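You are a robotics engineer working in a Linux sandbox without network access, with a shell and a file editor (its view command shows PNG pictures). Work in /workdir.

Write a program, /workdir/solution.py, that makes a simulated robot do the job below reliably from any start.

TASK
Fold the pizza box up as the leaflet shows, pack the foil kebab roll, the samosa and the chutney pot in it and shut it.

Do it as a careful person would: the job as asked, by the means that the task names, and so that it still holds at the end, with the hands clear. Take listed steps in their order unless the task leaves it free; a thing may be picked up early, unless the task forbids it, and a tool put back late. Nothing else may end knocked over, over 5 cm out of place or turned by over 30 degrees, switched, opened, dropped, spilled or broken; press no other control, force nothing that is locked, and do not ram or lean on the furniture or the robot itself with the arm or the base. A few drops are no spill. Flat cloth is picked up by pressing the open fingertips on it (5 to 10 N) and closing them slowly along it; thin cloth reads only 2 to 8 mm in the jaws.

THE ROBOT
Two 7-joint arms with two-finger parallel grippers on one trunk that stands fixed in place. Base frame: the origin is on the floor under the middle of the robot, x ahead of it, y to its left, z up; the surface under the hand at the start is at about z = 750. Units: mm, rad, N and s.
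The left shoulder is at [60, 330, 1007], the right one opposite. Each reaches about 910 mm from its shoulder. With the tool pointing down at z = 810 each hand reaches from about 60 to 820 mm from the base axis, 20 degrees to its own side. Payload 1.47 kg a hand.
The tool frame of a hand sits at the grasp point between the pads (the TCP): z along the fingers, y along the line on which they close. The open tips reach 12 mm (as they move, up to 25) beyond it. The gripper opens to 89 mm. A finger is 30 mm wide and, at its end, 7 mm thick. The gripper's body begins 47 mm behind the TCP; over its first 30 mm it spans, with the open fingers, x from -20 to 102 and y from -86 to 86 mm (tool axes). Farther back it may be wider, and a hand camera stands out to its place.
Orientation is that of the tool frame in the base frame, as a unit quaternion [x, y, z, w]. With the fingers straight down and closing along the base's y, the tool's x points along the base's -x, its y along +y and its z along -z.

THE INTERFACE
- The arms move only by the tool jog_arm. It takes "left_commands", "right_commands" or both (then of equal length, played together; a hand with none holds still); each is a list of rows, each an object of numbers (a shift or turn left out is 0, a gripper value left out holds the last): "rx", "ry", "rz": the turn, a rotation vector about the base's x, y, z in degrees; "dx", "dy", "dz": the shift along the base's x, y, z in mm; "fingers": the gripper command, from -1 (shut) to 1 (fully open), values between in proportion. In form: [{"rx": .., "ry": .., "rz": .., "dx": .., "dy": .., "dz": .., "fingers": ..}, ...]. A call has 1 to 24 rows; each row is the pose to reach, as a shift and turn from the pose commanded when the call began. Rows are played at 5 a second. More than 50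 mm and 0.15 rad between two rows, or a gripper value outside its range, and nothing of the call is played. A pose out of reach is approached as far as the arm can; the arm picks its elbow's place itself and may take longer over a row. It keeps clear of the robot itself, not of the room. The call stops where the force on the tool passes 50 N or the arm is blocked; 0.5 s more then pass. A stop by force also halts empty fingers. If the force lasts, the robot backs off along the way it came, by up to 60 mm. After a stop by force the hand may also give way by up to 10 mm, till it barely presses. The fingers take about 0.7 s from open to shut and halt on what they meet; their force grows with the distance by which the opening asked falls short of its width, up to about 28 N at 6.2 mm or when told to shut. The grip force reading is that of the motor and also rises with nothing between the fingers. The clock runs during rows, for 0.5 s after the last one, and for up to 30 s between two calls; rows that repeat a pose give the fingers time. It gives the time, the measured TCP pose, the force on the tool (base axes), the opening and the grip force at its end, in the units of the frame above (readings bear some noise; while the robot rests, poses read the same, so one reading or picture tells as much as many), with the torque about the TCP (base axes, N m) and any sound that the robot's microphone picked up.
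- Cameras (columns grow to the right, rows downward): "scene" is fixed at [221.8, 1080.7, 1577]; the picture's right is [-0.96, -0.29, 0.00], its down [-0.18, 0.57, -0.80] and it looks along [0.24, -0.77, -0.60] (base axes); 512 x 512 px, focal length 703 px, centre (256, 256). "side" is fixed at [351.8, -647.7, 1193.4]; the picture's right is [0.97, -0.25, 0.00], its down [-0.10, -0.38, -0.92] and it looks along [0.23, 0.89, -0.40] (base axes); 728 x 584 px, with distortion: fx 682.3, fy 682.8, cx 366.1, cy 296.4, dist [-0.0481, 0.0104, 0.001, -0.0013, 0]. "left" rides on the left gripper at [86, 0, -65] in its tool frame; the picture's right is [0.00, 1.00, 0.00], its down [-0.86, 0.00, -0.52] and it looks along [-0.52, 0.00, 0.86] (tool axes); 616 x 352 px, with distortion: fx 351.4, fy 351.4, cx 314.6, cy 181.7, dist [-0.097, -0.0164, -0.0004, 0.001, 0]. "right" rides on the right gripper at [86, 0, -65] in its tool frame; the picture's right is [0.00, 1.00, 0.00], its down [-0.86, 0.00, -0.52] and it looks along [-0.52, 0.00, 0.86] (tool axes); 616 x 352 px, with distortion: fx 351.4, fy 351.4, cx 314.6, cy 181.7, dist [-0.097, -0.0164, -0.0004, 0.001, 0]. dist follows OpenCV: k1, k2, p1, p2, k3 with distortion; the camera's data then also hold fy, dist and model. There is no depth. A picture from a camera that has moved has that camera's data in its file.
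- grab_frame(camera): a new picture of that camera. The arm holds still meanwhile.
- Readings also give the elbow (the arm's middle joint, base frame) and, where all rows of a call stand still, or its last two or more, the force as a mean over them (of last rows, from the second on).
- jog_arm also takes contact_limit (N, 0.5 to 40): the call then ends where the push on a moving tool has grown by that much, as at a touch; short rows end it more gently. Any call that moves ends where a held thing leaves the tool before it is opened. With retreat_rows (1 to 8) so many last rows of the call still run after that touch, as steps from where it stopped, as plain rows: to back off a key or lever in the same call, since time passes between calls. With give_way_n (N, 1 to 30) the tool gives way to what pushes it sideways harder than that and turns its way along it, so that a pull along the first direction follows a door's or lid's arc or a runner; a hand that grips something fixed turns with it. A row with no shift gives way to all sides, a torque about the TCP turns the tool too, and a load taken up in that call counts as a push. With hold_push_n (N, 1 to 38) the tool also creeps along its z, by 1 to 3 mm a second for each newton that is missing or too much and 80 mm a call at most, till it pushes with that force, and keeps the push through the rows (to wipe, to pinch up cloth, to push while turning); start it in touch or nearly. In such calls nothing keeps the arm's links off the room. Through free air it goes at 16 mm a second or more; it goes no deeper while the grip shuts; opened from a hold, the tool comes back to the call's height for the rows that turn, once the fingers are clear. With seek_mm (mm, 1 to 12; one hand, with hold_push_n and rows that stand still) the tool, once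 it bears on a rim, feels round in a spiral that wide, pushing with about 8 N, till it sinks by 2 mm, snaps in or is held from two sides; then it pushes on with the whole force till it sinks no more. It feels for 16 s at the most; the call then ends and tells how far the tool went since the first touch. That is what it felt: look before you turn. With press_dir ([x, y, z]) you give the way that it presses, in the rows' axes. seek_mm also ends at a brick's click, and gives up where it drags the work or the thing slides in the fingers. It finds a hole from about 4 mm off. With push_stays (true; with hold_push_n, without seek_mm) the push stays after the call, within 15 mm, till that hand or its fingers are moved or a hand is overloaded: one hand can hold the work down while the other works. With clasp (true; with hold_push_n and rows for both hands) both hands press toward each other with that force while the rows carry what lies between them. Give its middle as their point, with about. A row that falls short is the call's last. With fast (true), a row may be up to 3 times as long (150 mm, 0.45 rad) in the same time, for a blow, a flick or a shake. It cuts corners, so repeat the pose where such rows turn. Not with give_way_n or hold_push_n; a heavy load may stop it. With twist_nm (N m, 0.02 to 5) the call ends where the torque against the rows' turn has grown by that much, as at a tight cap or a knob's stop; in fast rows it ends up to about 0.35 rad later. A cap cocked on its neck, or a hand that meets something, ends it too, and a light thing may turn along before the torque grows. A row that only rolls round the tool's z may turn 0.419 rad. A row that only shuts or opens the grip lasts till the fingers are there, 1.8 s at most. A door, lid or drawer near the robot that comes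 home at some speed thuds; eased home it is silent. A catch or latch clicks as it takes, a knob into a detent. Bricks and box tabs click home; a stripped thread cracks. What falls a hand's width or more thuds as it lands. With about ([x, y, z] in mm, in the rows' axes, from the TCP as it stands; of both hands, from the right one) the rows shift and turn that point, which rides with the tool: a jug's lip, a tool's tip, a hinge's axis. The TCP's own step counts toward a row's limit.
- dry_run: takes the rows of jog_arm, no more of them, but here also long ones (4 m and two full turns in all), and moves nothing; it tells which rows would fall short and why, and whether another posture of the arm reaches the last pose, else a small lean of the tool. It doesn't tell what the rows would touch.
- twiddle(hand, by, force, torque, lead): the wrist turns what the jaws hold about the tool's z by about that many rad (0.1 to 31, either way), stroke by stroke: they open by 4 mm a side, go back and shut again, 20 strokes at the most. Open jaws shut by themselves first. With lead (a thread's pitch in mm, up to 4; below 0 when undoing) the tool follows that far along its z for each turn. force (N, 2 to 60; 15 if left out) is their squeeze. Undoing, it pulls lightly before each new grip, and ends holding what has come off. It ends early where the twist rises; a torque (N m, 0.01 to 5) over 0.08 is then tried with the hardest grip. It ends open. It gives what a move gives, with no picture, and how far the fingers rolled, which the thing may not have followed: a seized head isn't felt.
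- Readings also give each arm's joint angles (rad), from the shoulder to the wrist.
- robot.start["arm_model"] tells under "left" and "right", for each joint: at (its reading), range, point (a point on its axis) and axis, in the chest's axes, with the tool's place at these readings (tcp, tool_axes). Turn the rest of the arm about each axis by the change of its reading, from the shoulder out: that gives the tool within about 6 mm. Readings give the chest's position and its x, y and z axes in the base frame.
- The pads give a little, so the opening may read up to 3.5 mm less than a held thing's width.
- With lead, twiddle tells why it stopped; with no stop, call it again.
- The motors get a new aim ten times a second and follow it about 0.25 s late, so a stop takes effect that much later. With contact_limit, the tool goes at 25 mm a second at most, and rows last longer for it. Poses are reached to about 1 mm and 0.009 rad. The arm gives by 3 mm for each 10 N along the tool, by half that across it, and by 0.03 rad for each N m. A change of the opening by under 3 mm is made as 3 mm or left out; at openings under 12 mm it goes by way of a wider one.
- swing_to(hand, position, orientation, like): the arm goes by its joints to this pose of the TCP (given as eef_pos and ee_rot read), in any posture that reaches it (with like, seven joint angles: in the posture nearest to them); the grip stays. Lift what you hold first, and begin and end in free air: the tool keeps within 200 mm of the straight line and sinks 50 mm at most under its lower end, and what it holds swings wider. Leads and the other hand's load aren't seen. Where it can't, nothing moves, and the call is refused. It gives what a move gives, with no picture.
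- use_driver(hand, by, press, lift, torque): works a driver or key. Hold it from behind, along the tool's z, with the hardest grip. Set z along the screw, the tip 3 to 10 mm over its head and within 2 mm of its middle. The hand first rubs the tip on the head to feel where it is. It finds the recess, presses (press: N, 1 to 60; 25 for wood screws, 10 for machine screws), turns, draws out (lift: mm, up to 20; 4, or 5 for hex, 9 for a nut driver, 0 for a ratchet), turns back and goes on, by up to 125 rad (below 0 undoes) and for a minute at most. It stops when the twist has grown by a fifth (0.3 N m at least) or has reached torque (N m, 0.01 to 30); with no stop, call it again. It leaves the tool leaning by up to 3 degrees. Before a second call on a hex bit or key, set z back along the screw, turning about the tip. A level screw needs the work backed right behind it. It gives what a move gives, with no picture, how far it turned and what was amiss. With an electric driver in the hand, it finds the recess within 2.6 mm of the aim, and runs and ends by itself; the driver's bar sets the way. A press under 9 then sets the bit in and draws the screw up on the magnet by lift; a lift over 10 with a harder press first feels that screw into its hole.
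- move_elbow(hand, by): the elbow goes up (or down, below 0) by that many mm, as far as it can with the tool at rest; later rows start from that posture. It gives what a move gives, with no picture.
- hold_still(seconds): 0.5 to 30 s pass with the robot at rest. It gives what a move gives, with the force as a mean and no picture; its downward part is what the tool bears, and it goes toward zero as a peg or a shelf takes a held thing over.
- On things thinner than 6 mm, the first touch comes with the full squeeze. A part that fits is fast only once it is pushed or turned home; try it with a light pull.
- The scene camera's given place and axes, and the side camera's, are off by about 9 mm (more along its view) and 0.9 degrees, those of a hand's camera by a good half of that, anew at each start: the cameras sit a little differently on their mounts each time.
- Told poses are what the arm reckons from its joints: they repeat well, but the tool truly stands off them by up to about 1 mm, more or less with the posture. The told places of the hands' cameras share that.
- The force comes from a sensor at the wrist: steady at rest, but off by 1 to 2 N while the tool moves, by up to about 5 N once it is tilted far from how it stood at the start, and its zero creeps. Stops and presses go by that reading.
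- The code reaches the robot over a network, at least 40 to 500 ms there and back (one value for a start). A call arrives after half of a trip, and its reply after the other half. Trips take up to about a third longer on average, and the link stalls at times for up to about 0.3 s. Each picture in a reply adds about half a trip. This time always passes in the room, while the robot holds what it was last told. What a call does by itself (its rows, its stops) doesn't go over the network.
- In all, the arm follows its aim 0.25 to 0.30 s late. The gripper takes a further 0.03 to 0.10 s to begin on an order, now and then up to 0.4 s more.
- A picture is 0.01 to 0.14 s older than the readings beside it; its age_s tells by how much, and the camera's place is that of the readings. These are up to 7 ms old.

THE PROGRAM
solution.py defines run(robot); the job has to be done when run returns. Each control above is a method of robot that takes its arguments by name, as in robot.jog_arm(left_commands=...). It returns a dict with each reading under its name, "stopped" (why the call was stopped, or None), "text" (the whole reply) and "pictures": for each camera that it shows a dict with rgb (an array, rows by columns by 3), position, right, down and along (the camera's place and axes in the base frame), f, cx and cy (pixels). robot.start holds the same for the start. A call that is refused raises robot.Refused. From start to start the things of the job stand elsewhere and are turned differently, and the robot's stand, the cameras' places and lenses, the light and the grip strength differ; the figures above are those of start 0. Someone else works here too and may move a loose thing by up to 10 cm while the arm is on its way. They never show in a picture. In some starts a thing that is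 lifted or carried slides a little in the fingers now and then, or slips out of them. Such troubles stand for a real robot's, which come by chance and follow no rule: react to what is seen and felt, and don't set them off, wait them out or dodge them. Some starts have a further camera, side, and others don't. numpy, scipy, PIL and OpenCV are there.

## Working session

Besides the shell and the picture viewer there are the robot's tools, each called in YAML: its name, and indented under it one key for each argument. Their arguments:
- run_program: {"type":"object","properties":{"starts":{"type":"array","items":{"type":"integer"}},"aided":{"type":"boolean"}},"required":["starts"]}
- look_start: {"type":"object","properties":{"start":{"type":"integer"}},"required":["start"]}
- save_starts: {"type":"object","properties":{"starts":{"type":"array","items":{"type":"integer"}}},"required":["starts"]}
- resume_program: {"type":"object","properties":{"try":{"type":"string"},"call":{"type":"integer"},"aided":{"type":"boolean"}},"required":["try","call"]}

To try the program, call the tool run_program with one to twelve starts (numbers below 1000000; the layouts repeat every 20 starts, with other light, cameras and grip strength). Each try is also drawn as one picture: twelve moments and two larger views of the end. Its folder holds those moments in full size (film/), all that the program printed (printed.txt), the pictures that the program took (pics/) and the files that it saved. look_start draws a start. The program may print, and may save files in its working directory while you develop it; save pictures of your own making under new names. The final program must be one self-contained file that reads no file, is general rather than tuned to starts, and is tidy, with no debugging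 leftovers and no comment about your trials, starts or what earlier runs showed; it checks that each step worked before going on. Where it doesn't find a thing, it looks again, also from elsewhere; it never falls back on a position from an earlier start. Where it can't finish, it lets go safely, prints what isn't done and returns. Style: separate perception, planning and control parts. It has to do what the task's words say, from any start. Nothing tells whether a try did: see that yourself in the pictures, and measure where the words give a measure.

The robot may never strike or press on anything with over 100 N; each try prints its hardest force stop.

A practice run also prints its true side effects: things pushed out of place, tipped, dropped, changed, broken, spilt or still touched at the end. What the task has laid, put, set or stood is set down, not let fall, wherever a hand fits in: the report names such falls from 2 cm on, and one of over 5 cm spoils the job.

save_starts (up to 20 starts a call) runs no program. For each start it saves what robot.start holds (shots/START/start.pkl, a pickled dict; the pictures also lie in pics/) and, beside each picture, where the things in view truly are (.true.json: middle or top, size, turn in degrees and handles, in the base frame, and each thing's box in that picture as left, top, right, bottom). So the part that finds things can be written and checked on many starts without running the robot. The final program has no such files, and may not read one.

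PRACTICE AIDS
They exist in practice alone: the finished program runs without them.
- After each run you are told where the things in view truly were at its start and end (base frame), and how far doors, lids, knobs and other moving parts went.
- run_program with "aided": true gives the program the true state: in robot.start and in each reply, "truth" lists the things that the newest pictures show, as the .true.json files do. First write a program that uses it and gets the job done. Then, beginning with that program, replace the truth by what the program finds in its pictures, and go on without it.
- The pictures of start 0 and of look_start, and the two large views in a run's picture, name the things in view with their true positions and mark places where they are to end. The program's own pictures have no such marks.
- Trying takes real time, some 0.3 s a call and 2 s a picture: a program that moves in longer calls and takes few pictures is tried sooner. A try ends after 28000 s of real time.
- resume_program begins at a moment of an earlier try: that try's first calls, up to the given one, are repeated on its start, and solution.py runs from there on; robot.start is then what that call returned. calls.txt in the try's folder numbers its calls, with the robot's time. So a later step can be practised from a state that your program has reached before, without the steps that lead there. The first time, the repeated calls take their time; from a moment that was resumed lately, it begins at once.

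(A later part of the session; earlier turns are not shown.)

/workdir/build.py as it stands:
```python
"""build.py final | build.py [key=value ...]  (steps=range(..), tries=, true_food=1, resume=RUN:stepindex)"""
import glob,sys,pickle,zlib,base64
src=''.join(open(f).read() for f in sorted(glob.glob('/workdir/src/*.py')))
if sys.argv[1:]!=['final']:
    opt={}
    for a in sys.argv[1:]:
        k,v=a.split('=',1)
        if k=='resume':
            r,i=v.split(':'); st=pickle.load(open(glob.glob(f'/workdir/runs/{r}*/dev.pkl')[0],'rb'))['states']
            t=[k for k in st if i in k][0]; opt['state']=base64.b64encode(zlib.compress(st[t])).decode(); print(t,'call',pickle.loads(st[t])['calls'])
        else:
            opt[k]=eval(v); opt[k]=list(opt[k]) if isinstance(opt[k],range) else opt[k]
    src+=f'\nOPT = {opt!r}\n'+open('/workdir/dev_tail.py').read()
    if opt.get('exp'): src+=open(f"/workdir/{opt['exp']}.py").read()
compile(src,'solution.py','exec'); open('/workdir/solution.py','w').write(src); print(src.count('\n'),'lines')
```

```bash
cd /workdir
cat sm.sh; ./sm.sh 078 | cut -c1-200; for s in 40 43 45 48 51 54 56 58; do echo "== $s"; grep -E "DROPPING|^FOOD|SETBACK|^DONE pack|^FAILED" runs/078_start$s/log.txt | awk '/DROPPING/{on=1} on' | cut -c1-130 | grep -v "^FOOD" | head -14; done
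```

```text
#!/bin/bash
# summary of a run: setbacks and final state
for d in runs/$1_start*; do echo "== $d $(grep -c '^  #' $d/log.txt) calls; $(grep -E '^(DONE|FAILED)' $d/log.txt | tail -1 | cut -c1-170)"; awk '/^STEP/{s=$2" "$3" "$4" "$5} /^  #/{n=$2} /^SETBACK/{sub(/; the commanded pose[^\[]*/,""); sub(/ \(the readings are from after the stop\)/,""); sub(/line \[[0-9, ]*\]/,""); gsub(/\047/,""); sub(/logged, /,""); sub(/, move, move_both, play/,""); print "   #"n, s":", substr($0,9,190)}' $d/log.txt; done
== runs/078_start40 622 calls; FAILED pack the samosa [[496.0, 60.0, 751.0] 24.0 ls=90 rs=90 lfe=90 rfe=90 lbe=86 rbe=84 fw=90 wt=94 iw=86 bw=26 l=-1 lf=98 llw=46 rlw=49]
   #481 pack the foil kebab: test drop  [pack, transfer, carry_along]
   #521 pack the foil kebab: stopped in row 5 (left hand): the force on the tool changed by as much as was asked[2149, 1949, 1984, 1636, 1210, 1207, 1184] [pack, transfer, pick]
   #620 pack the samosa call: test drop  [pack, transfer, carry_along]
   #660 pack the samosa call: the samosa was lost from sight  [pack, transfer, close_in]
   #701 pack the samosa call: the samosa was lost from sight  [pack, transfer, close_in]
   #743 pack the samosa call: the samosa was lost from sight  [pack, transfer, close_in]
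== runs/078_start43 462 calls; FAILED pack the foil kebab roll [[417.0, -43.0, 751.0] 8.0 ls=90 rs=90 lfe=90 rfe=90 lbe=85 rbe=86 fw=90 wt=94 iw=86 bw=26 l=-1 lf=99 llw=46 rlw=50]
   #481 pack the foil kebab: test drop  [pack, transfer, carry_along]
   #499 pack the foil kebab: the foil kebab roll was lost from sight  [pack, transfer, close_in]
   #517 pack the foil kebab: the foil kebab roll was lost from sight  [pack, transfer, close_in]
   #535 pack the foil kebab: the foil kebab roll was lost from sight  [pack, transfer, close_in]
== runs/078_start45 541 calls; FAILED pack the foil kebab roll [[543.0, 93.0, 751.0] 20.0 ls=90 rs=90 lfe=90 rfe=90 lbe=85 rbe=87 fw=90 wt=93 iw=86 bw=27 l=-1 lf=100 llw=47 rlw=49]
   #19 fold one side up: the box was not made out  [fold_first_side, fold_flap, pin_down, follow]
   #501 pack the foil kebab: test drop  [pack, transfer, carry_along]
   #519 pack the foil kebab: the foil kebab roll was lost from sight  [pack, transfer, close_in]
   #553 pack the foil kebab: stopped in row 5 (left hand): the force on the tool changed by as much as was asked[2149, 1949, 1984, 1636, 1210, 1207, 1184] [pack, transfer, pick]
   #633 pack the foil kebab: the foil kebab roll is not in the fingers  [pack, transfer, pick, tighten]
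== runs/078_start48 668 calls; FAILED pack the samosa [[482.0, 5.0, 751.0] 12.0 ls=90 rs=90 lfe=90 rfe=90 lbe=86 rbe=85 fw=90 wt=94 iw=86 bw=24 l=-2 lf=98 llw=46 rlw=50]
   #505 pack the foil kebab: test drop  [pack, transfer, carry_along]
   #587 pack the samosa call: test drop  [pack, transfer, carry_along]
   #683 pack the samosa call: the box has been moved  [pack, transfer]
   #725 pack the samosa call: the box was not made out  [pack, transfer, follow]
   #767 pack the samosa call: the box has been moved  [pack, transfer]
== runs/078_start51 625 calls; FAILED pack the chutney pot [[403.0, -43.0, 751.0] 6.0 ls=90 rs=90 lfe=90 rfe=90 lbe=87 rbe=86 fw=90 wt=93 iw=86 bw=25 l=-1 lf=100 llw=48 rlw=50]
   #525 pack the foil kebab: test drop  [pack, transfer, carry_along]
   #598 pack the samosa call: test drop  [pack, transfer, carry_along]
   #657 pack the chutney pot: test drop  [pack, transfer, carry_along]
   #683 pack the chutney pot: the chutney pot is not in the fingers  [pack, transfer, pick, carry, tighten]
   #709 pack the chutney pot: the chutney pot is not in the fingers  [pack, transfer, pick, carry, tighten]
   #735 pack the chutney pot: the chutney pot is not in the fingers  [pack, transfer, pick, carry, tighten]
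== runs/078_start54 564 calls; FAILED pack the samosa [[414.0, -43.0, 751.0] 8.0 ls=90 rs=90 lfe=90 rfe=90 lbe=87 rbe=84 fw=90 wt=94 iw=86 bw=27 l=-1 lf=100 llw=47 rlw=49]
   #59 fold the other side: swing_to was refused: it found no way there; nothing moved  [fold_second_side, fold_flap, settle_box, take_by_wall, bring, park, swing, act, call, call]
   #499 pack the foil kebab: test drop  [pack, transfer, carry_along]
   #585 pack the samosa call: test drop  [pack, transfer, carry_along]
   #611 pack the samosa call: stopped in row 7 (right hand): the force on the tool changed by as much as was asked[2149, 1949, 1984, 1636, 1210, 1207, 1184] [pack, transfer, pick]
   #637 pack the samosa call: stopped in row 7 (right hand): the force on the tool changed by as much as was asked[2149, 1949, 1984, 1636, 1210, 1207, 1184] [pack, transfer, pick]
   #663 pack the samosa call: stopped in row 7 (right hand): the force on the tool changed by as much as was asked[2149, 1949, 1984, 1636, 1210, 1207, 1184] [pack, transfer, pick]
== runs/078_start56 484 calls; FAILED pack the foil kebab roll [[415.0, -45.0, 751.0] 8.0 ls=90 rs=90 lfe=90 rfe=90 lbe=85 rbe=86 fw=90 wt=93 iw=86 bw=26 l=-1 lf=100 llw=46 rlw=50]
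   #477 pack the foil kebab: the foil kebab roll is not in the fingers  [pack, transfer, carry_along, carry_along, carry, tighten]
   #506 pack the foil kebab: the foil kebab roll is not in the fingers  [pack, transfer, carry_along, carry_along, carry, tighten]
   #533 pack the foil kebab: the foil kebab roll is not in the fingers  [pack, transfer, carry_along, carry_along, carry, tighten]
   #560 pack the foil kebab: the foil kebab roll is not in the fingers  [pack, transfer, carry_along, carry_along, carry, tighten]
== runs/078_start58 659 calls; DONE shut the lid [[530.0, 100.0, 751.0] 20.0 ls=90 rs=90 lfe=90 rfe=90 lbe=90 rbe=90 fw=90 wt=94 iw=86 bw=90 l=92 lf=99 llw=88 rlw=88]
   #509 pack the foil kebab: test drop  [pack, transfer, carry_along]
   #594 pack the samosa call: test drop  [pack, transfer, carry_along]
   #619 pack the samosa call: stopped in row 12 (right hand): the force on the tool changed by as much as was asked[2149, 1948, 1973, 1677, 1219, 1210, 1207, 1184] [pack, make_room, slide, lower]
   #682 pack the chutney pot: test drop  [pack, transfer, carry_along]
== 40
DROPPING foil kebab roll 21
SETBACK test drop line [2149, 1949, 1985, 2174] ['logged', 'pack', 'transfer', 'carry_along']
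SETBACK stopped in row 5 (left hand): the force on the tool changed by as much as was asked; the commanded pose now lies on the ro
DONE pack the foil kebab roll [[496.0, 60.0, 751.0] 24.0 ls=90 rs=90 lfe=90 rfe=90 lbe=86 rbe=84 fw=90 wt=94 iw=86 bw=26 l=-1 lf=9
DROPPING samosa 115
SETBACK test drop line [2149, 1949, 1985, 2174] ['logged', 'pack', 'transfer', 'carry_along']
SETBACK the samosa was lost from sight line [2149, 1949, 1980, 2020] ['logged', 'pack', 'transfer', 'close_in']
SETBACK the samosa was lost from sight line [2149, 1949, 1980, 2020] ['logged', 'pack', 'transfer', 'close_in']
SETBACK the samosa was lost from sight line [2149, 1949, 1980, 2020] ['logged', 'pack', 'transfer', 'close_in']
FAILED pack the samosa [[496.0, 60.0, 751.0] 24.0 ls=90 rs=90 lfe=90 rfe=90 lbe=86 rbe=84 fw=90 wt=94 iw=86 bw=26 l=-1 lf=98 llw=4
== 43
DROPPING foil kebab roll 41
SETBACK test drop line [2149, 1949, 1985, 2174] ['logged', 'pack', 'transfer', 'carry_along']
SETBACK the foil kebab roll was lost from sight line [2149, 1949, 1980, 2020] ['logged', 'pack', 'transfer', 'close_in']
SETBACK the foil kebab roll was lost from sight line [2149, 1949, 1980, 2020] ['logged', 'pack', 'transfer', 'close_in']
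SETBACK the foil kebab roll was lost from sight line [2149, 1949, 1980, 2020] ['logged', 'pack', 'transfer', 'close_in']
FAILED pack the foil kebab roll [[417.0, -43.0, 751.0] 8.0 ls=90 rs=90 lfe=90 rfe=90 lbe=85 rbe=86 fw=90 wt=94 iw=86 bw=26 l=-1 lf
== 45
DROPPING foil kebab roll 66
SETBACK test drop line [2149, 1949, 1985, 2174] ['logged', 'pack', 'transfer', 'carry_along']
SETBACK the foil kebab roll was lost from sight line [2149, 1949, 1980, 2020] ['logged', 'pack', 'transfer', 'close_in']
SETBACK stopped in row 5 (left hand): the force on the tool changed by as much as was asked; the commanded pose now lies on the ro
SETBACK the foil kebab roll is not in the fingers line [2149, 1949, 1984, 1639, 1631] ['logged', 'pack', 'transfer', 'pick', 'tigh
FAILED pack the foil kebab roll [[543.0, 93.0, 751.0] 20.0 ls=90 rs=90 lfe=90 rfe=90 lbe=85 rbe=87 fw=90 wt=93 iw=86 bw=27 l=-1 lf
== 48
DROPPING foil kebab roll 110
SETBACK test drop line [2149, 1949, 1985, 2174] ['logged', 'pack', 'transfer', 'carry_along']
DONE pack the foil kebab roll [[469.0, 3.0, 751.0] 12.0 ls=90 rs=90 lfe=90 rfe=90 lbe=86 rbe=85 fw=90 wt=94 iw=86 bw=26 l=-1 lf=98
DROPPING samosa 30
SETBACK test drop line [2149, 1949, 1985, 2174] ['logged', 'pack', 'transfer', 'carry_along']
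SETBACK the box has been moved line [2149, 1949, 1987] ['logged', 'pack', 'transfer']
SETBACK the box was not made out line [2149, 1949, 1986, 1369] ['logged', 'pack', 'transfer', 'follow']
SETBACK the box has been moved line [2149, 1949, 1987] ['logged', 'pack', 'transfer']
FAILED pack the samosa [[482.0, 5.0, 751.0] 12.0 ls=90 rs=90 lfe=90 rfe=90 lbe=86 rbe=85 fw=90 wt=94 iw=86 bw=24 l=-2 lf=98 llw=46
== 51
DROPPING foil kebab roll 138
SETBACK test drop line [2149, 1949, 1985, 2174] ['logged', 'pack', 'transfer', 'carry_along']
DONE pack the foil kebab roll [[408.0, -43.0, 751.0] 8.0 ls=90 rs=90 lfe=90 rfe=90 lbe=87 rbe=85 fw=90 wt=93 iw=86 bw=27 l=-1 lf=1
DROPPING samosa 146
SETBACK test drop line [2149, 1949, 1985, 2174] ['logged', 'pack', 'transfer', 'carry_along']
DONE pack the samosa [[408.0, -43.0, 751.0] 8.0 ls=90 rs=90 lfe=90 rfe=90 lbe=87 rbe=85 fw=90 wt=93 iw=86 bw=27 l=-1 lf=100 llw=48
DROPPING chutney pot 116
SETBACK test drop line [2149, 1949, 1985, 2174] ['logged', 'pack', 'transfer', 'carry_along']
SETBACK the chutney pot is not in the fingers line [2149, 1949, 1984, 1641, 1648, 1631] ['logged', 'pack', 'transfer', 'pick', 'ca
SETBACK the chutney pot is not in the fingers line [2149, 1949, 1984, 1641, 1648, 1631] ['logged', 'pack', 'transfer', 'pick', 'ca
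SETBACK the chutney pot is not in the fingers line [2149, 1949, 1984, 1641, 1648, 1631] ['logged', 'pack', 'transfer', 'pick', 'ca
FAILED pack the chutney pot [[403.0, -43.0, 751.0] 6.0 ls=90 rs=90 lfe=90 rfe=90 lbe=87 rbe=86 fw=90 wt=93 iw=86 bw=25 l=-1 lf=100
== 54
DROPPING foil kebab roll 91
SETBACK test drop line [2149, 1949, 1985, 2174] ['logged', 'pack', 'transfer', 'carry_along']
DONE pack the foil kebab roll [[414.0, -43.0, 751.0] 8.0 ls=90 rs=90 lfe=90 rfe=90 lbe=87 rbe=85 fw=90 wt=94 iw=86 bw=28 l=-1 lf=1
DROPPING samosa 82
SETBACK test drop line [2149, 1949, 1985, 2174] ['logged', 'pack', 'transfer', 'carry_along']
SETBACK stopped in row 7 (right hand): the force on the tool changed by as much as was asked; the commanded pose now lies on the r
SETBACK stopped in row 7 (right hand): the force on the tool changed by as much as was asked; the commanded pose now lies on the r
SETBACK stopped in row 7 (right hand): the force on the tool changed by as much as was asked; the commanded pose now lies on the r
FAILED pack the samosa [[414.0, -43.0, 751.0] 8.0 ls=90 rs=90 lfe=90 rfe=90 lbe=87 rbe=84 fw=90 wt=94 iw=86 bw=27 l=-1 lf=100 llw=
== 56
== 58
DROPPING foil kebab roll 138
SETBACK test drop line [2149, 1949, 1985, 2174] ['logged', 'pack', 'transfer', 'carry_along']
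DONE pack the foil kebab roll [[533.0, 101.0, 751.0] 20.0 ls=90 rs=90 lfe=90 rfe=90 lbe=87 rbe=86 fw=90 wt=94 iw=86 bw=27 l=-1 lf=
DROPPING samosa 86
SETBACK test drop line [2149, 1949, 1985, 2174] ['logged', 'pack', 'transfer', 'carry_along']
SETBACK stopped in row 12 (right hand): the force on the tool changed by as much as was asked; the commanded pose now lies on the 
DONE pack the samosa [[533.0, 101.0, 751.0] 20.0 ls=90 rs=90 lfe=90 rfe=90 lbe=87 rbe=86 fw=90 wt=94 iw=86 bw=27 l=-1 lf=100 llw=4
DROPPING chutney pot 16
SETBACK test drop line [2149, 1949, 1985, 2174] ['logged', 'pack', 'transfer', 'carry_along']
DONE pack the chutney pot [[533.0, 101.0, 751.0] 20.0 ls=90 rs=90 lfe=90 rfe=90 lbe=87 rbe=86 fw=90 wt=94 iw=86 bw=27 l=-1 lf=100 
```

```bash
cd /workdir && python3 build.py tries=4
```

```text
2178 lines
```

run_program:
  starts: [81,85,88,91,60,62,63,67,72,73,78,79]
  aided: true

```text
start 81: the program ran to its end; ended at 999 s after 593 calls; force stops 0; side effects: none; picture: runs/104_start81/film.png
truly, at the start (base frame, mm): pizza box middle [376.0, 47.0, 751.0], turned 10.0 degrees; foil kebab roll middle [610.0, -5.0, 764.0], turned -96.0 degrees; pizza box inside top [376.0, 48.0, 753.0], turned 10.0 degrees; samosa middle [550.0, 303.0, 764.0], turned 11.0 degrees; chutney pot middle [626.0, -111.0, 764.0], turned -73.0 degrees; pizza box right back ear middle [470.0, 189.0, 751.0], turned to 0.0 degrees (shut 90.0, open 0.0); pizza box right lid wing middle [438.0, 307.0, 751.0], turned to 0.0 degrees (shut 90.0, open 0.0); pizza box back wall middle [354.0, 168.0, 751.0], turned to 0.0 degrees (shut 90.0, open 0.0); toothpick holder middle [329.0, -211.0, 764.0], turned -46.0 degrees; pizza box inner wall middle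 [409.0, -133.0, 751.0], turned to -0.0 degrees (shut 90.0, open 0.0); pizza box wall top middle [403.0, -104.0, 751.0], turned to -0.0 degrees (shut 90.0, open 0.0); pizza box lid middle [332.0, 284.0, 751.0], turned to 0.0 degrees (shut 90.0, open 0.0); holder cap middle [304.0, -234.0, 764.0], turned -49.0 degrees; pizza box front wall middle [398.0, -74.0, 751.0], turned to -0.0 degrees (shut 90.0, open 0.0); pizza box right side middle [492.0, 68.0, 751.0], turned to 0.0 degrees (shut 90.0, open 0.0); pizza box left front ear middle [282.0, -95.0, 751.0], turned to -0.0 degrees (shut 90.0, open 0.0)
truly, at the end (base frame, mm): pizza box middle [395.0, -53.0, 751.0], turned 9.0 degrees; foil kebab roll middle [427.0, -24.0, 767.0], turned -81.0 degrees; pizza box inside top [394.0, -52.0, 753.0], turned 9.0 degrees; samosa middle [348.0, -11.0, 767.0], turned 39.0 degrees; chutney pot middle [363.0, -82.0, 767.0], turned -94.0 degrees; jug lid middle [532.0, -452.0, 970.0], turned 28.0 degrees; pizza box wall top middle [409.0, -146.0, 804.0], turned to 93.6 degrees (shut 90.0, open 0.0); holder cap middle [304.0, -234.0, 764.0], turned -49.0 degrees; toothpick holder middle [329.0, -211.0, 764.0], turned -46.0 degrees; pizza box left front ear middle [348.0, -155.0, 778.0], turned to 89.6 degrees (shut 90.0, open 0.0); curry plate middle [346.0, -367.0, 764.0], turned -50.0 degrees; pizza box front wall middle [410.0, -149.0, 778.0], turned to 89.5 degrees (shut 90.0, open 0.0); pizza box inner wall middle [409.0, -142.0, 778.0], turned to 85.7 degrees (shut 90.0, open 0.0); pizza box lid flap middle [407.0, -135.0, 778.0], turned to 99.2 degrees (shut 90.0, open 0.0); water jug middle [510.0, -464.0, 859.0], turned 28.0 degrees; pizza box right front ear middle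 [471.0, -136.0, 778.0], turned to 89.6 degrees (shut 90.0, open 0.0)
truly, parts that move: pizza box right back ear turns from 90 (shut) to 0 (open) degrees: 0 at the start, -77 to 151.4 on the way, 90 at the end; pizza box right lid wing turns from 90 (shut) to 0 (open) degrees: 0 at the start, 0 to 94.9 on the way, 88 at the end; pizza box back wall turns from 90 (shut) to 0 (open) degrees: 0 at the start, -0.1 to 90.5 on the way, 90.5 at the end; pizza box inner wall turns from 90 (shut) to 0 (open) degrees: -0 at the start, -0 to 109.8 on the way, 85.7 at the end; pizza box wall top turns from 90 (shut) to 0 (open) degrees: -0 at the start, -0 to 97.1 on the way, 93.6 at the end; pizza box lid turns from 90 (shut) to 0 (open) degrees: 0 at the start, -1.6 to 91.2 on the way, 91.2 at the end; pizza box front wall turns from 90 (shut) to 0 (open) degrees: -0 at the start, -0.1 to 90.5 on the way, 89.5 at the end; pizza box right side turns from 90 (shut) to 0 (open) degrees: 0 at the start, 0 to 160.6 on the way, 89.8 at the end
The box is packed and shut.

start 85: the program ran to its end; ended at 998 s after 592 calls; force stops 0; side effects: none; picture: runs/104_start85/film.png
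truly, at the start (base frame, mm): pizza box middle [582.0, 154.0, 751.0], turned 32.0 degrees; foil kebab roll middle [801.0, 7.0, 764.0], turned -83.0 degrees; pizza box inside top [581.0, 155.0, 753.0], turned 32.0 degrees; samosa middle [788.0, 146.0, 764.0], turned 152.0 degrees; chutney pot middle [665.0, -122.0, 764.0], turned -65.0 degrees; toothpick holder middle [479.0, -211.0, 764.0], turned -46.0 degrees; holder cap middle [454.0, -234.0, 764.0], turned -49.0 degrees; pizza box left front ear middle [547.0, -13.0, 751.0], turned to -0.0 degrees (shut 90.0, open 0.0); pizza box left side middle [482.0, 91.0, 751.0], turned to 0.0 degrees (shut 90.0, open 0.0); pizza box left back ear middle [416.0, 194.0, 751.0], turned to 0.0 degrees (shut 90.0, open 0.0); pizza box left lid wing middle [359.0, 303.0, 751.0], turned to 0.0 degrees (shut 90.0, open 0.0); peach saucer middle [645.0, -245.0, 761.0], turned -90.0 degrees; pizza box back wall middle [516.0, 258.0, 751.0], turned to 0.0 degrees (shut 90.0, open 0.0); pizza box lid middle [452.0, 358.0, 751.0], turned to 0.0 degrees (shut 90.0, open 0.0); pizza box wall top middle [664.0, 25.0, 751.0], turned to -0.0 degrees (shut 90.0, open 0.0); pizza box front wall middle [648.0, 50.0, 751.0], turned to -0.0 degrees (shut 90.0, open 0.0)
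truly, at the end (base frame, mm): pizza box middle [532.0, 101.0, 751.0], turned 22.0 degrees; foil kebab roll middle [566.0, 136.0, 767.0], turned -66.0 degrees; pizza box inside top [531.0, 103.0, 753.0], turned 22.0 degrees; samosa middle [488.0, 126.0, 767.0], turned -127.0 degrees; chutney pot middle [507.0, 64.0, 767.0], turned -103.0 degrees; holder cap middle [454.0, -234.0, 764.0], turned -49.0 degrees; toothpick holder middle [479.0, -211.0, 764.0], turned -46.0 degrees; pizza box left back ear middle [439.0, 164.0, 778.0], turned to 90.0 degrees (shut 90.0, open 0.0); pizza box back wall middle [496.0, 191.0, 778.0], turned to 90.5 degrees (shut 90.0, open 0.0); curry plate middle [496.0, -367.0, 764.0], turned -50.0 degrees; pizza box right back ear middle [555.0, 211.0, 778.0], turned to 90.0 degrees (shut 90.0, open 0.0); jug lid middle [682.0, -452.0, 970.0], turned 28.0 degrees; pizza box lid middle [530.0, 105.0, 802.0], turned to 91.3 degrees (shut 90.0, open 0.0); pizza box left lid wing middle [450.0, 70.0, 781.0], turned to 88.0 degrees (shut 90.0, open 0.0); pizza box left side middle [447.0, 67.0, 778.0], turned to 89.9 degrees (shut 90.0, open 0.0); pizza box left front ear middle [509.0, -9.0, 778.0], turned to 89.6 degrees (shut 90.0, open 0.0)
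truly, parts that move: pizza box left front ear turns from 90 (shut) to 0 (open) degrees: -0 at the start, -76.1 to 153.3 on the way, 89.6 at the end; pizza box left side turns from 90 (shut) to 0 (open) degrees: 0 at the start, 0 to 160.3 on the way, 89.9 at the end; pizza box left back ear turns from 90 (shut) to 0 (open) degrees: 0 at the start, -76.1 to 154.4 on the way, 90 at the end; pizza box left lid wing turns from 90 (shut) to 0 (open) degrees: 0 at the start, -2.8 to 93.9 on the way, 88 at the end; pizza box back wall turns from 90 (shut) to 0 (open) degrees: 0 at the start, -0.2 to 90.5 on the way, 90.5 at the end; pizza box lid turns from 90 (shut) to 0 (open) degrees: 0 at the start, -1.2 to 91.3 on the way, 91.3 at the end; pizza box wall top turns from 90 (shut) to 0 (open) degrees: -0 at the start, -0 to 97.9 on the way, 93.5 at the end; pizza box front wall turns from 90 (shut) to 0 (open) degrees: -0 at the start, -0.1 to 90.6 on the way, 89.5 at the end
The box is packed and shut.

start 88: the program ran to its end; ended at 1077 s after 593 calls; force stops 0; side effects: none; picture: runs/104_start88/film.png
truly, at the start (base frame, mm): pizza box middle [491.0, -8.0, 751.0], turned -5.0 degrees; foil kebab roll middle [718.0, 53.0, 764.0], turned -102.0 degrees; pizza box inside top [492.0, -6.0, 753.0], turned -5.0 degrees; samosa middle [730.0, 182.0, 764.0], turned -40.0 degrees; chutney pot middle [715.0, -194.0, 764.0], turned 100.0 degrees; pizza box left back ear middle [384.0, 124.0, 751.0], turned to 0.0 degrees (shut 90.0, open 0.0); pizza box left lid wing middle [405.0, 245.0, 751.0], turned to 0.0 degrees (shut 90.0, open 0.0); toothpick holder middle [429.0, -261.0, 764.0], turned -46.0 degrees; pizza box back wall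 middle [502.0, 115.0, 751.0], turned to 0.0 degrees (shut 90.0, open 0.0); pizza box lid middle [512.0, 232.0, 751.0], turned to 0.0 degrees (shut 90.0, open 0.0); holder cap middle [404.0, -284.0, 764.0], turned -49.0 degrees; pizza box inner wall middle [476.0, -190.0, 751.0], turned to -0.0 degrees (shut 90.0, open 0.0); pizza box wall top middle [478.0, -161.0, 751.0], turned to -0.0 degrees (shut 90.0, open 0.0); pizza box front wall middle [481.0, -131.0, 751.0], turned to -0.0 degrees (shut 90.0, open 0.0); pizza box left front ear middle [363.0, -120.0, 751.0], turned to -0.0 degrees (shut 90.0, open 0.0); pizza box left side middle [374.0, 2.0, 751.0], turned to 0.0 degrees (shut 90.0, open 0.0)
truly, at the end (base frame, mm): pizza box middle [475.0, 1.0, 751.0], turned 13.0 degrees; foil kebab roll middle [509.0, 29.0, 767.0], turned -77.0 degrees; pizza box inside top [474.0, 3.0, 753.0], turned 13.0 degrees; samosa middle [436.0, 39.0, 767.0], turned -77.0 degrees; chutney pot middle [449.0, -30.0, 767.0], turned 23.0 degrees; holder cap middle [404.0, -284.0, 764.0], turned -49.0 degrees; toothpick holder middle [429.0, -261.0, 764.0], turned -46.0 degrees; pizza box left front ear middle [435.0, -104.0, 778.0], turned to 89.6 degrees (shut 90.0, open 0.0); pizza box wall top middle [496.0, -90.0, 804.0], turned to 93.5 degrees (shut 90.0, open 0.0); curry plate middle [446.0, -417.0, 764.0], turned -50.0 degrees; pizza box front wall middle [497.0, -93.0, 778.0], turned to 89.5 degrees (shut 90.0, open 0.0); pizza box inner wall middle [495.0, -86.0, 778.0], turned to 85.7 degrees (shut 90.0, open 0.0); pizza box lid flap middle [494.0, -79.0, 776.0], turned to 98.9 degrees (shut 90.0, open 0.0); pizza box left side middle [386.0, -20.0, 778.0], turned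 to 89.9 degrees (shut 90.0, open 0.0); pizza box left lid wing middle [389.0, -17.0, 780.0], turned to 88.0 degrees (shut 90.0, open 0.0); pizza box left back ear middle [393.0, 78.0, 778.0], turned to 90.0 degrees (shut 90.0, open 0.0)
truly, parts that move: pizza box left back ear turns from 90 (shut) to 0 (open) degrees: 0 at the start, -75.4 to 152.1 on the way, 90 at the end; pizza box left lid wing turns from 90 (shut) to 0 (open) degrees: 0 at the start, -0.2 to 93.4 on the way, 88 at the end; pizza box back wall turns from 90 (shut) to 0 (open) degrees: 0 at the start, -0.2 to 90.5 on the way, 90.5 at the end; pizza box lid turns from 90 (shut) to 0 (open) degrees: 0 at the start, -1.2 to 91.7 on the way, 91.7 at the end; pizza box inner wall turns from 90 (shut) to 0 (open) degrees: -0 at the start, -0 to 110.5 on the way, 85.7 at the end; pizza box wall top turns from 90 (shut) to 0 (open) degrees: -0 at the start, -0 to 97.9 on the way, 93.5 at the end; pizza box front wall turns from 90 (shut) to 0 (open) degrees: -0 at the start, -0.1 to 90.6 on the way, 89.5 at the end; pizza box left front ear turns from 90 (shut) to 0 (open) degrees: -0 at the start, -75.5 to 153.1 on the way, 89.6 at the end
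The box is packed and shut.

start 91: the program ran to its end; ended at 1149 s after 604 calls; force stops 0; side effects: none; picture: runs/104_start91/film.png
truly, at the start (base frame, mm): pizza box middle [419.0, 198.0, 751.0], turned 11.0 degrees; foil kebab roll middle [636.0, 44.0, 764.0], turned 90.0 degrees; pizza box inside top [419.0, 200.0, 753.0], turned 11.0 degrees; samosa middle [635.0, 178.0, 764.0], turned -11.0 degrees; chutney pot middle [596.0, -63.0, 764.0], turned -40.0 degrees; pizza box right back ear middle [511.0, 342.0, 751.0], turned to 0.0 degrees (shut 90.0, open 0.0); tumbler middle [580.0, 495.0, 796.0], turned -90.0 degrees; pizza box right lid wing middle [477.0, 459.0, 751.0], turned to 0.0 degrees (shut 90.0, open 0.0); mug middle [715.0, 475.0, 797.0], turned 110.0 degrees; pizza box right side middle [535.0, 222.0, 751.0], turned to -0.0 degrees (shut 90.0, open 0.0); pizza box back wall middle [395.0, 319.0, 751.0], turned to 0.0 degrees (shut 90.0, open 0.0); pizza box inner wall middle [456.0, 19.0, 751.0], turned to -0.0 degrees (shut 90.0, open 0.0); pizza box lid middle [372.0, 435.0, 751.0], turned to 0.0 degrees (shut 90.0, open 0.0); peach saucer middle [495.0, -195.0, 761.0], turned -90.0 degrees; pizza box wall top middle [450.0, 48.0, 751.0], turned to -0.0 degrees (shut 90.0, open 0.0); pizza box front wall middle [444.0, 77.0, 751.0], turned to -0.0 degrees (shut 90.0, open 0.0)
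truly, at the end (base frame, mm): pizza box middle [430.0, -1.0, 751.0], turned 25.0 degrees; foil kebab roll middle [456.0, 31.0, 767.0], turned 116.0 degrees; pizza box inside top [430.0, 0.0, 753.0], turned 25.0 degrees; samosa middle [379.0, 33.0, 767.0], turned -5.0 degrees; chutney pot middle [408.0, -35.0, 767.0], turned -106.0 degrees; jug lid middle [532.0, -402.0, 970.0], turned 28.0 degrees; curry plate middle [346.0, -317.0, 764.0], turned -50.0 degrees; water jug middle [510.0, -414.0, 859.0], turned 28.0 degrees; holder cap middle [305.0, -184.0, 764.0], turned -49.0 degrees; toothpick holder middle [329.0, -161.0, 764.0], turned -46.0 degrees; pizza box left front ear middle [413.0, -112.0, 778.0], turned to 89.6 degrees (shut 90.0, open 0.0); pizza box wall top middle [470.0, -86.0, 804.0], turned to 93.5 degrees (shut 90.0, open 0.0); peach saucer middle [495.0, -195.0, 761.0], turned -90.0 degrees; pizza box front wall middle [471.0, -89.0, 778.0], turned to 89.5 degrees (shut 90.0, open 0.0); pizza box left lid wing middle [350.0, -37.0, 781.0], turned to 88.0 degrees (shut 90.0, open 0.0); pizza box left side middle [347.0, -40.0, 778.0], turned to 89.9 degrees (shut 90.0, open 0.0)
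truly, parts that move: pizza box right back ear turns from 90 (shut) to 0 (open) degrees: 0 at the start, -76.7 to 153.4 on the way, 90 at the end; pizza box right lid wing turns from 90 (shut) to 0 (open) degrees: 0 at the start, 0 to 97.2 on the way, 88 at the end; pizza box right side turns from 90 (shut) to 0 (open) degrees: -0 at the start, -0 to 160.5 on the way, 89.9 at the end; pizza box back wall turns from 90 (shut) to 0 (open) degrees: 0 at the start, -0.2 to 90.5 on the way, 90.5 at the end; pizza box inner wall turns from 90 (shut) to 0 (open) degrees: -0 at the start, -0 to 108.8 on the way, 85.7 at the end; pizza box lid turns from 90 (shut) to 0 (open) degrees: 0 at the start, -1.2 to 91.1 on the way, 91.1 at the end; pizza box wall top turns from 90 (shut) to 0 (open) degrees: -0 at the start, -0 to 97.7 on the way, 93.5 at the end; pizza box front wall turns from 90 (shut) to 0 (open) degrees: -0 at the start, -0.1 to 90.6 on the way, 89.5 at the end
The box is packed and shut.

start 60: the program ran to its end; ended at 1096 s after 608 calls; force stops 0; side effects: none; picture: runs/104_start60/film.png
truly, at the start (base frame, mm): pizza box middle [503.0, 51.0, 751.0], turned 15.0 degrees; foil kebab roll middle [725.0, 146.0, 764.0], turned -95.0 degrees; pizza box inside top [503.0, 52.0, 753.0], turned 15.0 degrees; samosa middle [682.0, 258.0, 764.0], turned 103.0 degrees; chutney pot middle [718.0, -86.0, 764.0], turned -30.0 degrees; toothpick holder middle [429.0, -161.0, 764.0], turned -46.0 degrees; holder cap middle [405.0, -184.0, 764.0], turned -49.0 degrees; pizza box left front ear middle [421.0, -98.0, 751.0], turned to -0.0 degrees (shut 90.0, open 0.0); pizza box wall top middle [543.0, -97.0, 751.0], turned to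 -0.0 degrees (shut 90.0, open 0.0); pizza box inner wall middle [551.0, -126.0, 751.0], turned to -0.0 degrees (shut 90.0, open 0.0); pizza box front wall middle [535.0, -68.0, 751.0], turned to -0.0 degrees (shut 90.0, open 0.0); jug lid middle [632.0, -402.0, 970.0], turned 28.0 degrees; peach saucer middle [595.0, -195.0, 761.0], turned -90.0 degrees; pizza box lid middle [441.0, 284.0, 751.0], turned to 0.0 degrees (shut 90.0, open 0.0); pizza box back wall middle [471.0, 170.0, 751.0], turned to -0.0 degrees (shut 90.0, open 0.0); pizza box left lid wing middle [335.0, 259.0, 751.0], turned to 0.0 degrees (shut 90.0, open 0.0)
truly, at the end (base frame, mm): pizza box middle [483.0, 31.0, 751.0], turned 21.0 degrees; foil kebab roll middle [511.0, 65.0, 767.0], turned -70.0 degrees; pizza box inside top [483.0, 33.0, 753.0], turned 21.0 degrees; samosa middle [433.0, 64.0, 767.0], turned 50.0 degrees; chutney pot middle [461.0, -4.0, 767.0], turned -39.0 degrees; holder cap middle [405.0, -184.0, 764.0], turned -49.0 degrees; jug lid middle [632.0, -402.0, 970.0], turned 28.0 degrees; curry plate middle [446.0, -317.0, 764.0], turned -50.0 degrees; toothpick holder middle [429.0, -161.0, 764.0], turned -46.0 degrees; pizza box left front ear middle [458.0, -78.0, 778.0], turned to 89.6 degrees (shut 90.0, open 0.0); pizza box back wall middle [449.0, 122.0, 778.0], turned to 90.5 degrees (shut 90.0, open 0.0); pizza box left back ear middle [392.0, 97.0, 778.0], turned to 90.0 degrees (shut 90.0, open 0.0); water jug middle [610.0, -414.0, 859.0], turned 28.0 degrees; pizza box wall top middle [516.0, -56.0, 804.0], turned to 93.6 degrees (shut 90.0, open 0.0); pizza box right back ear middle [509.0, 140.0, 778.0], turned to 90.0 degrees (shut 90.0, open 0.0);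 pizza box left side middle [398.0, -1.0, 778.0], turned to 89.9 degrees (shut 90.0, open 0.0)
truly, parts that move: pizza box left front ear turns from 90 (shut) to 0 (open) degrees: -0 at the start, -75.4 to 153.5 on the way, 89.6 at the end; pizza box wall top turns from 90 (shut) to 0 (open) degrees: -0 at the start, -0 to 97.8 on the way, 93.6 at the end; pizza box inner wall turns from 90 (shut) to 0 (open) degrees: -0 at the start, -0 to 109.4 on the way, 85.6 at the end; pizza box front wall turns from 90 (shut) to 0 (open) degrees: -0 at the start, -0.1 to 90.6 on the way, 89.5 at the end; pizza box lid turns from 90 (shut) to 0 (open) degrees: 0 at the start, -1.3 to 91.5 on the way, 91.5 at the end; pizza box back wall turns from 90 (shut) to 0 (open) degrees: -0 at the start, -0.2 to 90.5 on the way, 90.5 at the end; pizza box left lid wing turns from 90 (shut) to 0 (open) degrees: 0 at the start, 0 to 94.5 on the way, 88 at the end; pizza box left side turns from 90 (shut) to 0 (open) degrees: 0 at the start, 0 to 160.1 on the way, 89.9 at the end
The box is packed and shut.

start 62: the program ran to its end; ended at 1014 s after 593 calls; force stops 0; side effects: none; picture: runs/104_start62/film.png
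truly, at the start (base frame, mm): pizza box middle [496.0, -21.0, 751.0], turned 1.0 degrees; foil kebab roll middle [710.0, -33.0, 764.0], turned -93.0 degrees; pizza box inside top [496.0, -19.0, 753.0], turned 1.0 degrees; samosa middle [684.0, 210.0, 764.0], turned 135.0 degrees; chutney pot middle [730.0, -138.0, 764.0], turned -68.0 degrees; pizza box lid middle [491.0, 220.0, 751.0], turned to 0.0 degrees (shut 90.0, open 0.0); pizza box back wall middle [493.0, 102.0, 751.0], turned to 0.0 degrees (shut 90.0, open 0.0); pizza box right lid wing middle [598.0, 226.0, 751.0], turned to 0.0 degrees (shut 90.0, open 0.0); pizza box right back ear middle [611.0, 104.0, 751.0], turned to 0.0 degrees (shut 90.0, open 0.0); pizza box left lid wing middle [383.0, 221.0, 751.0], turned to 0.0 degrees (shut 90.0, open 0.0); pizza box lid flap middle [488.0, 333.0, 751.0], turned to 0.0 degrees (shut 90.0, open 0.0); toothpick holder middle [429.0, -261.0, 764.0], turned -46.0 degrees; pizza box left back ear middle [375.0, 99.0, 751.0], turned to 0.0 degrees (shut 90.0, open 0.0); holder cap middle [404.0, -284.0, 764.0], turned -49.0 degrees; pizza box left front ear middle [381.0, -146.0, 751.0], turned to -0.0 degrees (shut 90.0, open 0.0); pizza box inner wall middle [501.0, -204.0, 751.0], turned to -0.0 degrees (shut 90.0, open 0.0)
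truly, at the end (base frame, mm): pizza box middle [473.0, -3.0, 751.0], turned 14.0 degrees; foil kebab roll middle [503.0, 29.0, 767.0], turned -77.0 degrees; pizza box inside top [473.0, -1.0, 753.0], turned 14.0 degrees; samosa middle [426.0, 30.0, 767.0], turned 103.0 degrees; chutney pot middle [444.0, -35.0, 767.0], turned -174.0 degrees; holder cap middle [405.0, -285.0, 764.0], turned 134.0 degrees; toothpick holder middle [429.0, -261.0, 764.0], turned 134.0 degrees; pizza box left front ear middle [435.0, -108.0, 778.0], turned to 89.6 degrees (shut 90.0, open 0.0); pizza box wall top middle [495.0, -94.0, 804.0], turned to 93.4 degrees (shut 90.0, open 0.0); curry plate middle [446.0, -417.0, 764.0], turned -50.0 degrees; pizza box front wall middle [496.0, -97.0, 778.0], turned to 89.5 degrees (shut 90.0, open 0.0); pizza box inner wall middle [494.0, -90.0, 778.0], turned to 85.8 degrees (shut 90.0, open 0.0); pizza box lid flap middle [493.0, -83.0, 778.0], turned to 98.8 degrees (shut 90.0, open 0.0); pizza box left lid wing middle [387.0, -22.0, 781.0], turned to 88.0 degrees (shut 90.0, open 0.0); pizza box left side middle [384.0, -25.0, 778.0], turned to 89.9 degrees (shut 90.0, open 0.0); jug lid middle [632.0, -502.0, 970.0], turned 28.0 degrees
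truly, parts that move: pizza box lid turns from 90 (shut) to 0 (open) degrees: 0 at the start, -1.3 to 91.1 on the way, 91.1 at the end; pizza box back wall turns from 90 (shut) to 0 (open) degrees: 0 at the start, -0.1 to 90.5 on the way, 90.5 at the end; pizza box right lid wing turns from 90 (shut) to 0 (open) degrees: 0 at the start, 0 to 98.1 on the way, 88 at the end; pizza box right back ear turns from 90 (shut) to 0 (open) degrees: 0 at the start, -75.6 to 151 on the way, 90 at the end; pizza box left lid wing turns from 90 (shut) to 0 (open) degrees: 0 at the start, 0 to 93.1 on the way, 88 at the end; pizza box lid flap turns from 90 (shut) to 0 (open) degrees: 0 at the start, 0 to 170.6 on the way, 98.8 at the end; pizza box left back ear turns from 90 (shut) to 0 (open) degrees: 0 at the start, -75.9 to 153.3 on the way, 90 at the end; pizza box left front ear turns from 90 (shut) to 0 (open) degrees: -0 at the start, -75.9 to 151.8 on the way, 89.6 at the end
The box is packed and shut.

start 63: the program ran to its end; ended at 1142 s after 616 calls; force stops 0; side effects: none; picture: runs/104_start63/film.png
truly, at the start (base frame, mm): pizza box middle [467.0, 147.0, 751.0], turned 5.0 degrees; foil kebab roll middle [679.0, 23.0, 764.0], turned -110.0 degrees; pizza box inside top [467.0, 149.0, 753.0], turned 5.0 degrees; samosa middle [681.0, 179.0, 764.0], turned -5.0 degrees; chutney pot middle [599.0, -90.0, 764.0], turned -178.0 degrees; toothpick holder middle [379.0, -211.0, 764.0], turned -46.0 degrees; pizza box left front ear middle [361.0, 15.0, 751.0], turned to 0.0 degrees (shut 90.0, open 0.0); pizza box inner wall middle [484.0, -34.0, 751.0], turned to -0.0 degrees (shut 90.0, open 0.0); pizza box wall top middle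 [481.0, -5.0, 751.0], turned to -0.0 degrees (shut 90.0, open 0.0); holder cap middle [354.0, -234.0, 764.0], turned -49.0 degrees; pizza box front wall middle [478.0, 25.0, 751.0], turned to -0.0 degrees (shut 90.0, open 0.0); pizza box back wall middle [456.0, 270.0, 751.0], turned to 0.0 degrees (shut 90.0, open 0.0); pizza box left back ear middle [338.0, 259.0, 751.0], turned to 0.0 degrees (shut 90.0, open 0.0); pizza box left side middle [349.0, 137.0, 751.0], turned to 0.0 degrees (shut 90.0, open 0.0); pizza box right back ear middle [574.0, 280.0, 751.0], turned to 0.0 degrees (shut 90.0, open 0.0); pizza box right side middle [585.0, 158.0, 751.0], turned to -0.0 degrees (shut 90.0, open 0.0)
truly, at the end (base frame, mm): pizza box middle [419.0, -49.0, 751.0], turned 9.0 degrees; foil kebab roll middle [452.0, -27.0, 767.0], turned -82.0 degrees; pizza box inside top [418.0, -47.0, 753.0], turned 9.0 degrees; samosa middle [380.0, -4.0, 767.0], turned -21.0 degrees; chutney pot middle [387.0, -77.0, 767.0], turned 161.0 degrees; holder cap middle [354.0, -234.0, 764.0], turned -49.0 degrees; pizza box wall top middle [433.0, -141.0, 804.0], turned to 93.6 degrees (shut 90.0, open 0.0); toothpick holder middle [379.0, -211.0, 764.0], turned -46.0 degrees; pizza box left front ear middle [372.0, -151.0, 778.0], turned to 89.6 degrees (shut 90.0, open 0.0); jug lid middle [582.0, -452.0, 970.0], turned 28.0 degrees; curry plate middle [396.0, -367.0, 764.0], turned -50.0 degrees; pizza box front wall middle [434.0, -144.0, 778.0], turned to 89.5 degrees (shut 90.0, open 0.0); pizza box inner wall middle [433.0, -137.0, 778.0], turned to 85.6 degrees (shut 90.0, open 0.0); pizza box lid flap middle [431.0, -130.0, 776.0], turned to 99.9 degrees (shut 90.0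, open 0.0); pizza box left lid wing middle [332.0, -61.0, 780.0], turned to 88.0 degrees (shut 90.0, open 0.0); pizza box left side middle [328.0, -63.0, 778.0], turned to 89.6 degrees (shut 90.0, open 0.0)
truly, parts that move: pizza box left front ear turns from 90 (shut) to 0 (open) degrees: 0 at the start, -75.5 to 152.2 on the way, 89.6 at the end; pizza box inner wall turns from 90 (shut) to 0 (open) degrees: -0 at the start, -0 to 109.7 on the way, 85.6 at the end; pizza box wall top turns from 90 (shut) to 0 (open) degrees: -0 at the start, -0 to 97.7 on the way, 93.6 at the end; pizza box front wall turns from 90 (shut) to 0 (open) degrees: -0 at the start, -0.1 to 90.5 on the way, 89.5 at the end; pizza box back wall turns from 90 (shut) to 0 (open) degrees: 0 at the start, -0.1 to 90.5 on the way, 90.5 at the end; pizza box left back ear turns from 90 (shut) to 0 (open) degrees: 0 at the start, -75.5 to 147.7 on the way, 90 at the end; pizza box left side turns from 90 (shut) to 0 (open) degrees: 0 at the start, 0 to 160.1 on the way, 89.6 at the end; pizza box right back ear turns from 90 (shut) to 0 (open) degrees: 0 at the start, -76.1 to 152.3 on the way, 90 at the end
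The box is packed and shut.

start 67: the program ran to its end; ended at 1297 s after 638 calls; force stops 0; side effects: none; picture: runs/104_start67/film.png
truly, at the start (base frame, mm): pizza box middle [552.0, -64.0, 751.0], turned 18.0 degrees; foil kebab roll middle [738.0, -29.0, 764.0], turned -84.0 degrees; pizza box inside top [551.0, -62.0, 753.0], turned 18.0 degrees; samosa middle [740.0, 75.0, 764.0], turned 151.0 degrees; chutney pot middle [747.0, -170.0, 764.0], turned -68.0 degrees; toothpick holder middle [429.0, -311.0, 764.0], turned -46.0 degrees; pizza box left front ear middle [476.0, -217.0, 751.0], turned to -0.0 degrees (shut 90.0, open 0.0); holder cap middle [404.0, -334.0, 764.0], turned -49.0 degrees; pizza box left side middle [439.0, -100.0, 751.0], turned to 0.0 degrees (shut 90.0, open 0.0); pizza box left lid wing middle [374.0, 136.0, 751.0], turned to 0.0 degrees (shut 90.0, open 0.0); pizza box lid middle [478.0, 166.0, 751.0], turned to 0.0 degrees (shut 90.0, open 0.0); pizza box left back ear middle [402.0, 17.0, 751.0], turned to 0.0 degrees (shut 90.0, open 0.0); pizza box front wall middle [589.0, -181.0, 751.0], turned to -0.0 degrees (shut 90.0, open 0.0); pizza box wall top middle [598.0, -210.0, 751.0], turned to -0.0 degrees (shut 90.0, open 0.0); pizza box inner wall middle [607.0, -238.0, 751.0], turned to -0.0 degrees (shut 90.0, open 0.0); pizza box back wall middle [514.0, 53.0, 751.0], turned to 0.0 degrees (shut 90.0, open 0.0)
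truly, at the end (base frame, mm): pizza box middle [468.0, 3.0, 751.0], turned 13.0 degrees; foil kebab roll middle [501.0, 30.0, 767.0], turned -78.0 degrees; pizza box inside top [468.0, 5.0, 753.0], turned 13.0 degrees; samosa middle [430.0, 39.0, 767.0], turned -137.0 degrees; chutney pot middle [437.0, -27.0, 767.0], turned -176.0 degrees; holder cap middle [404.0, -334.0, 764.0], turned -49.0 degrees; toothpick holder middle [429.0, -311.0, 764.0], turned -46.0 degrees; pizza box left front ear middle [428.0, -102.0, 778.0], turned to 89.6 degrees (shut 90.0, open 0.0); pizza box wall top middle [489.0, -88.0, 804.0], turned to 93.3 degrees (shut 90.0, open 0.0); pizza box front wall middle [490.0, -92.0, 778.0], turned to 89.5 degrees (shut 90.0, open 0.0); pizza box inner wall middle [488.0, -85.0, 778.0], turned to 85.9 degrees (shut 90.0, open 0.0); pizza box lid flap middle [486.0, -77.0, 778.0], turned to 100.2 degrees (shut 90.0, open 0.0); curry plate middle [446.0, -467.0, 764.0], turned -50.0 degrees; pizza box left back ear middle [387.0, 80.0, 778.0], turned to 90.0 degrees (shut 90.0, open 0.0); pizza box left lid wing middle [382.0, -15.0, 781.0], turned to 88.0 degrees (shut 90.0, open 0.0); pizza box left side middle [379.0, -17.0, 778.0], turned to 89.8 degrees (shut 90.0, open 0.0)
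truly, parts that move: pizza box left front ear turns from 90 (shut) to 0 (open) degrees: -0 at the start, -73.3 to 153.5 on the way, 89.6 at the end; pizza box left side turns from 90 (shut) to 0 (open) degrees: 0 at the start, 0 to 159.4 on the way, 89.8 at the end; pizza box left lid wing turns from 90 (shut) to 0 (open) degrees: 0 at the start, 0 to 94.6 on the way, 88 at the end; pizza box lid turns from 90 (shut) to 0 (open) degrees: 0 at the start, -1.1 to 91.2 on the way, 91.2 at the end; pizza box left back ear turns from 90 (shut) to 0 (open) degrees: 0 at the start, -73.2 to 151.2 on the way, 90 at the end; pizza box front wall turns from 90 (shut) to 0 (open) degrees: -0 at the start, -0.1 to 90.6 on the way, 89.5 at the end; pizza box wall top turns from 90 (shut) to 0 (open) degrees: -0 at the start, -0 to 98 on the way, 93.3 at the end; pizza box inner wall turns from 90 (shut) to 0 (open) degrees: -0 at the start, -0 to 109 on the way, 85.9 at the end
Setback in the step 'fold the lid's left wing up': the finger slipped off the flap's end
The box is packed and shut.

start 72: the program ran to its end; ended at 1195 s after 606 calls; force stops 0; side effects: none; picture: runs/104_start72/film.png
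truly, at the start (base frame, mm): pizza box middle [559.0, 16.0, 751.0], turned 20.0 degrees; foil kebab roll middle [753.0, 15.0, 764.0], turned -86.0 degrees; pizza box inside top [558.0, 17.0, 753.0], turned 20.0 degrees; samosa middle [733.0, 162.0, 764.0], turned -9.0 degrees; chutney pot middle [727.0, -178.0, 764.0], turned -25.0 degrees; toothpick holder middle [429.0, -261.0, 764.0], turned -46.0 degrees; holder cap middle [404.0, -284.0, 764.0], turned -49.0 degrees; pizza box left lid wing middle [372.0, 207.0, 751.0], turned to 0.0 degrees (shut 90.0, open 0.0); pizza box lid middle [475.0, 242.0, 751.0], turned to 0.0 degrees (shut 90.0, open 0.0); pizza box left back ear middle [405.0, 89.0, 751.0], turned to 0.0 degrees (shut 90.0, open 0.0); pizza box back wall middle [516.0, 131.0, 751.0], turned to 0.0 degrees (shut 90.0, open 0.0); pizza box left front ear middle [491.0, -140.0, 751.0], turned to -0.0 degrees (shut 90.0, open 0.0); pizza box lid flap middle [435.0, 348.0, 751.0], turned to 0.0 degrees (shut 90.0, open 0.0); pizza box right lid wing middle [574.0, 283.0, 751.0], turned to 0.0 degrees (shut 90.0, open 0.0); pizza box left side middle [448.0, -26.0, 751.0], turned to 0.0 degrees (shut 90.0, open 0.0); peach saucer middle [595.0, -295.0, 761.0], turned -90.0 degrees
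truly, at the end (base frame, mm): pizza box middle [472.0, 0.0, 751.0], turned 13.0 degrees; foil kebab roll middle [504.0, 28.0, 767.0], turned -77.0 degrees; pizza box inside top [472.0, 1.0, 753.0], turned 13.0 degrees; samosa middle [419.0, 35.0, 767.0], turned 105.0 degrees; chutney pot middle [443.0, -30.0, 767.0], turned -10.0 degrees; holder cap middle [404.0, -284.0, 764.0], turned -49.0 degrees; toothpick holder middle [429.0, -261.0, 764.0], turned -46.0 degrees; pizza box left front ear middle [433.0, -105.0, 778.0], turned to 89.6 degrees (shut 90.0, open 0.0); pizza box wall top middle [493.0, -92.0, 804.0], turned to 93.5 degrees (shut 90.0, open 0.0); curry plate middle [446.0, -417.0, 764.0], turned -50.0 degrees; pizza box front wall middle [494.0, -95.0, 778.0], turned to 89.5 degrees (shut 90.0, open 0.0); pizza box inner wall middle [492.0, -88.0, 778.0], turned to 85.7 degrees (shut 90.0, open 0.0); pizza box lid flap middle [491.0, -80.0, 777.0], turned to 100.1 degrees (shut 90.0, open 0.0); pizza box left side middle [383.0, -21.0, 778.0], turned to 89.9 degrees (shut 90.0, open 0.0); pizza box left lid wing middle [386.0, -18.0, 780.0], turned to 88.0 degrees (shut 90.0, open 0.0); pizza box left back ear middle [391.0, 77.0, 778.0], turned to 90.0 degrees (shut 90.0, open 0.0)
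truly, parts that move: pizza box left lid wing turns from 90 (shut) to 0 (open) degrees: 0 at the start, 0 to 94.3 on the way, 88 at the end; pizza box lid turns from 90 (shut) to 0 (open) degrees: 0 at the start, -1.3 to 91.5 on the way, 91.5 at the end; pizza box left back ear turns from 90 (shut) to 0 (open) degrees: 0 at the start, -73.2 to 151.1 on the way, 90 at the end; pizza box back wall turns from 90 (shut) to 0 (open) degrees: 0 at the start, -0.1 to 90.5 on the way, 90.5 at the end; pizza box left front ear turns from 90 (shut) to 0 (open) degrees: -0 at the start, -73.2 to 152.6 on the way, 89.6 at the end; pizza box lid flap turns from 90 (shut) to 0 (open) degrees: 0 at the start, 0 to 171.1 on the way, 100.1 at the end; pizza box right lid wing turns from 90 (shut) to 0 (open) degrees: 0 at the start, 0 to 96.8 on the way, 88 at the end; pizza box left side turns from 90 (shut) to 0 (open) degrees: 0 at the start, 0 to 159.4 on the way, 89.9 at the end
The box is packed and shut.

start 73: the program ran to its end; ended at 1026 s after 597 calls; force stops 0; side effects: none; picture: runs/104_start73/film.png
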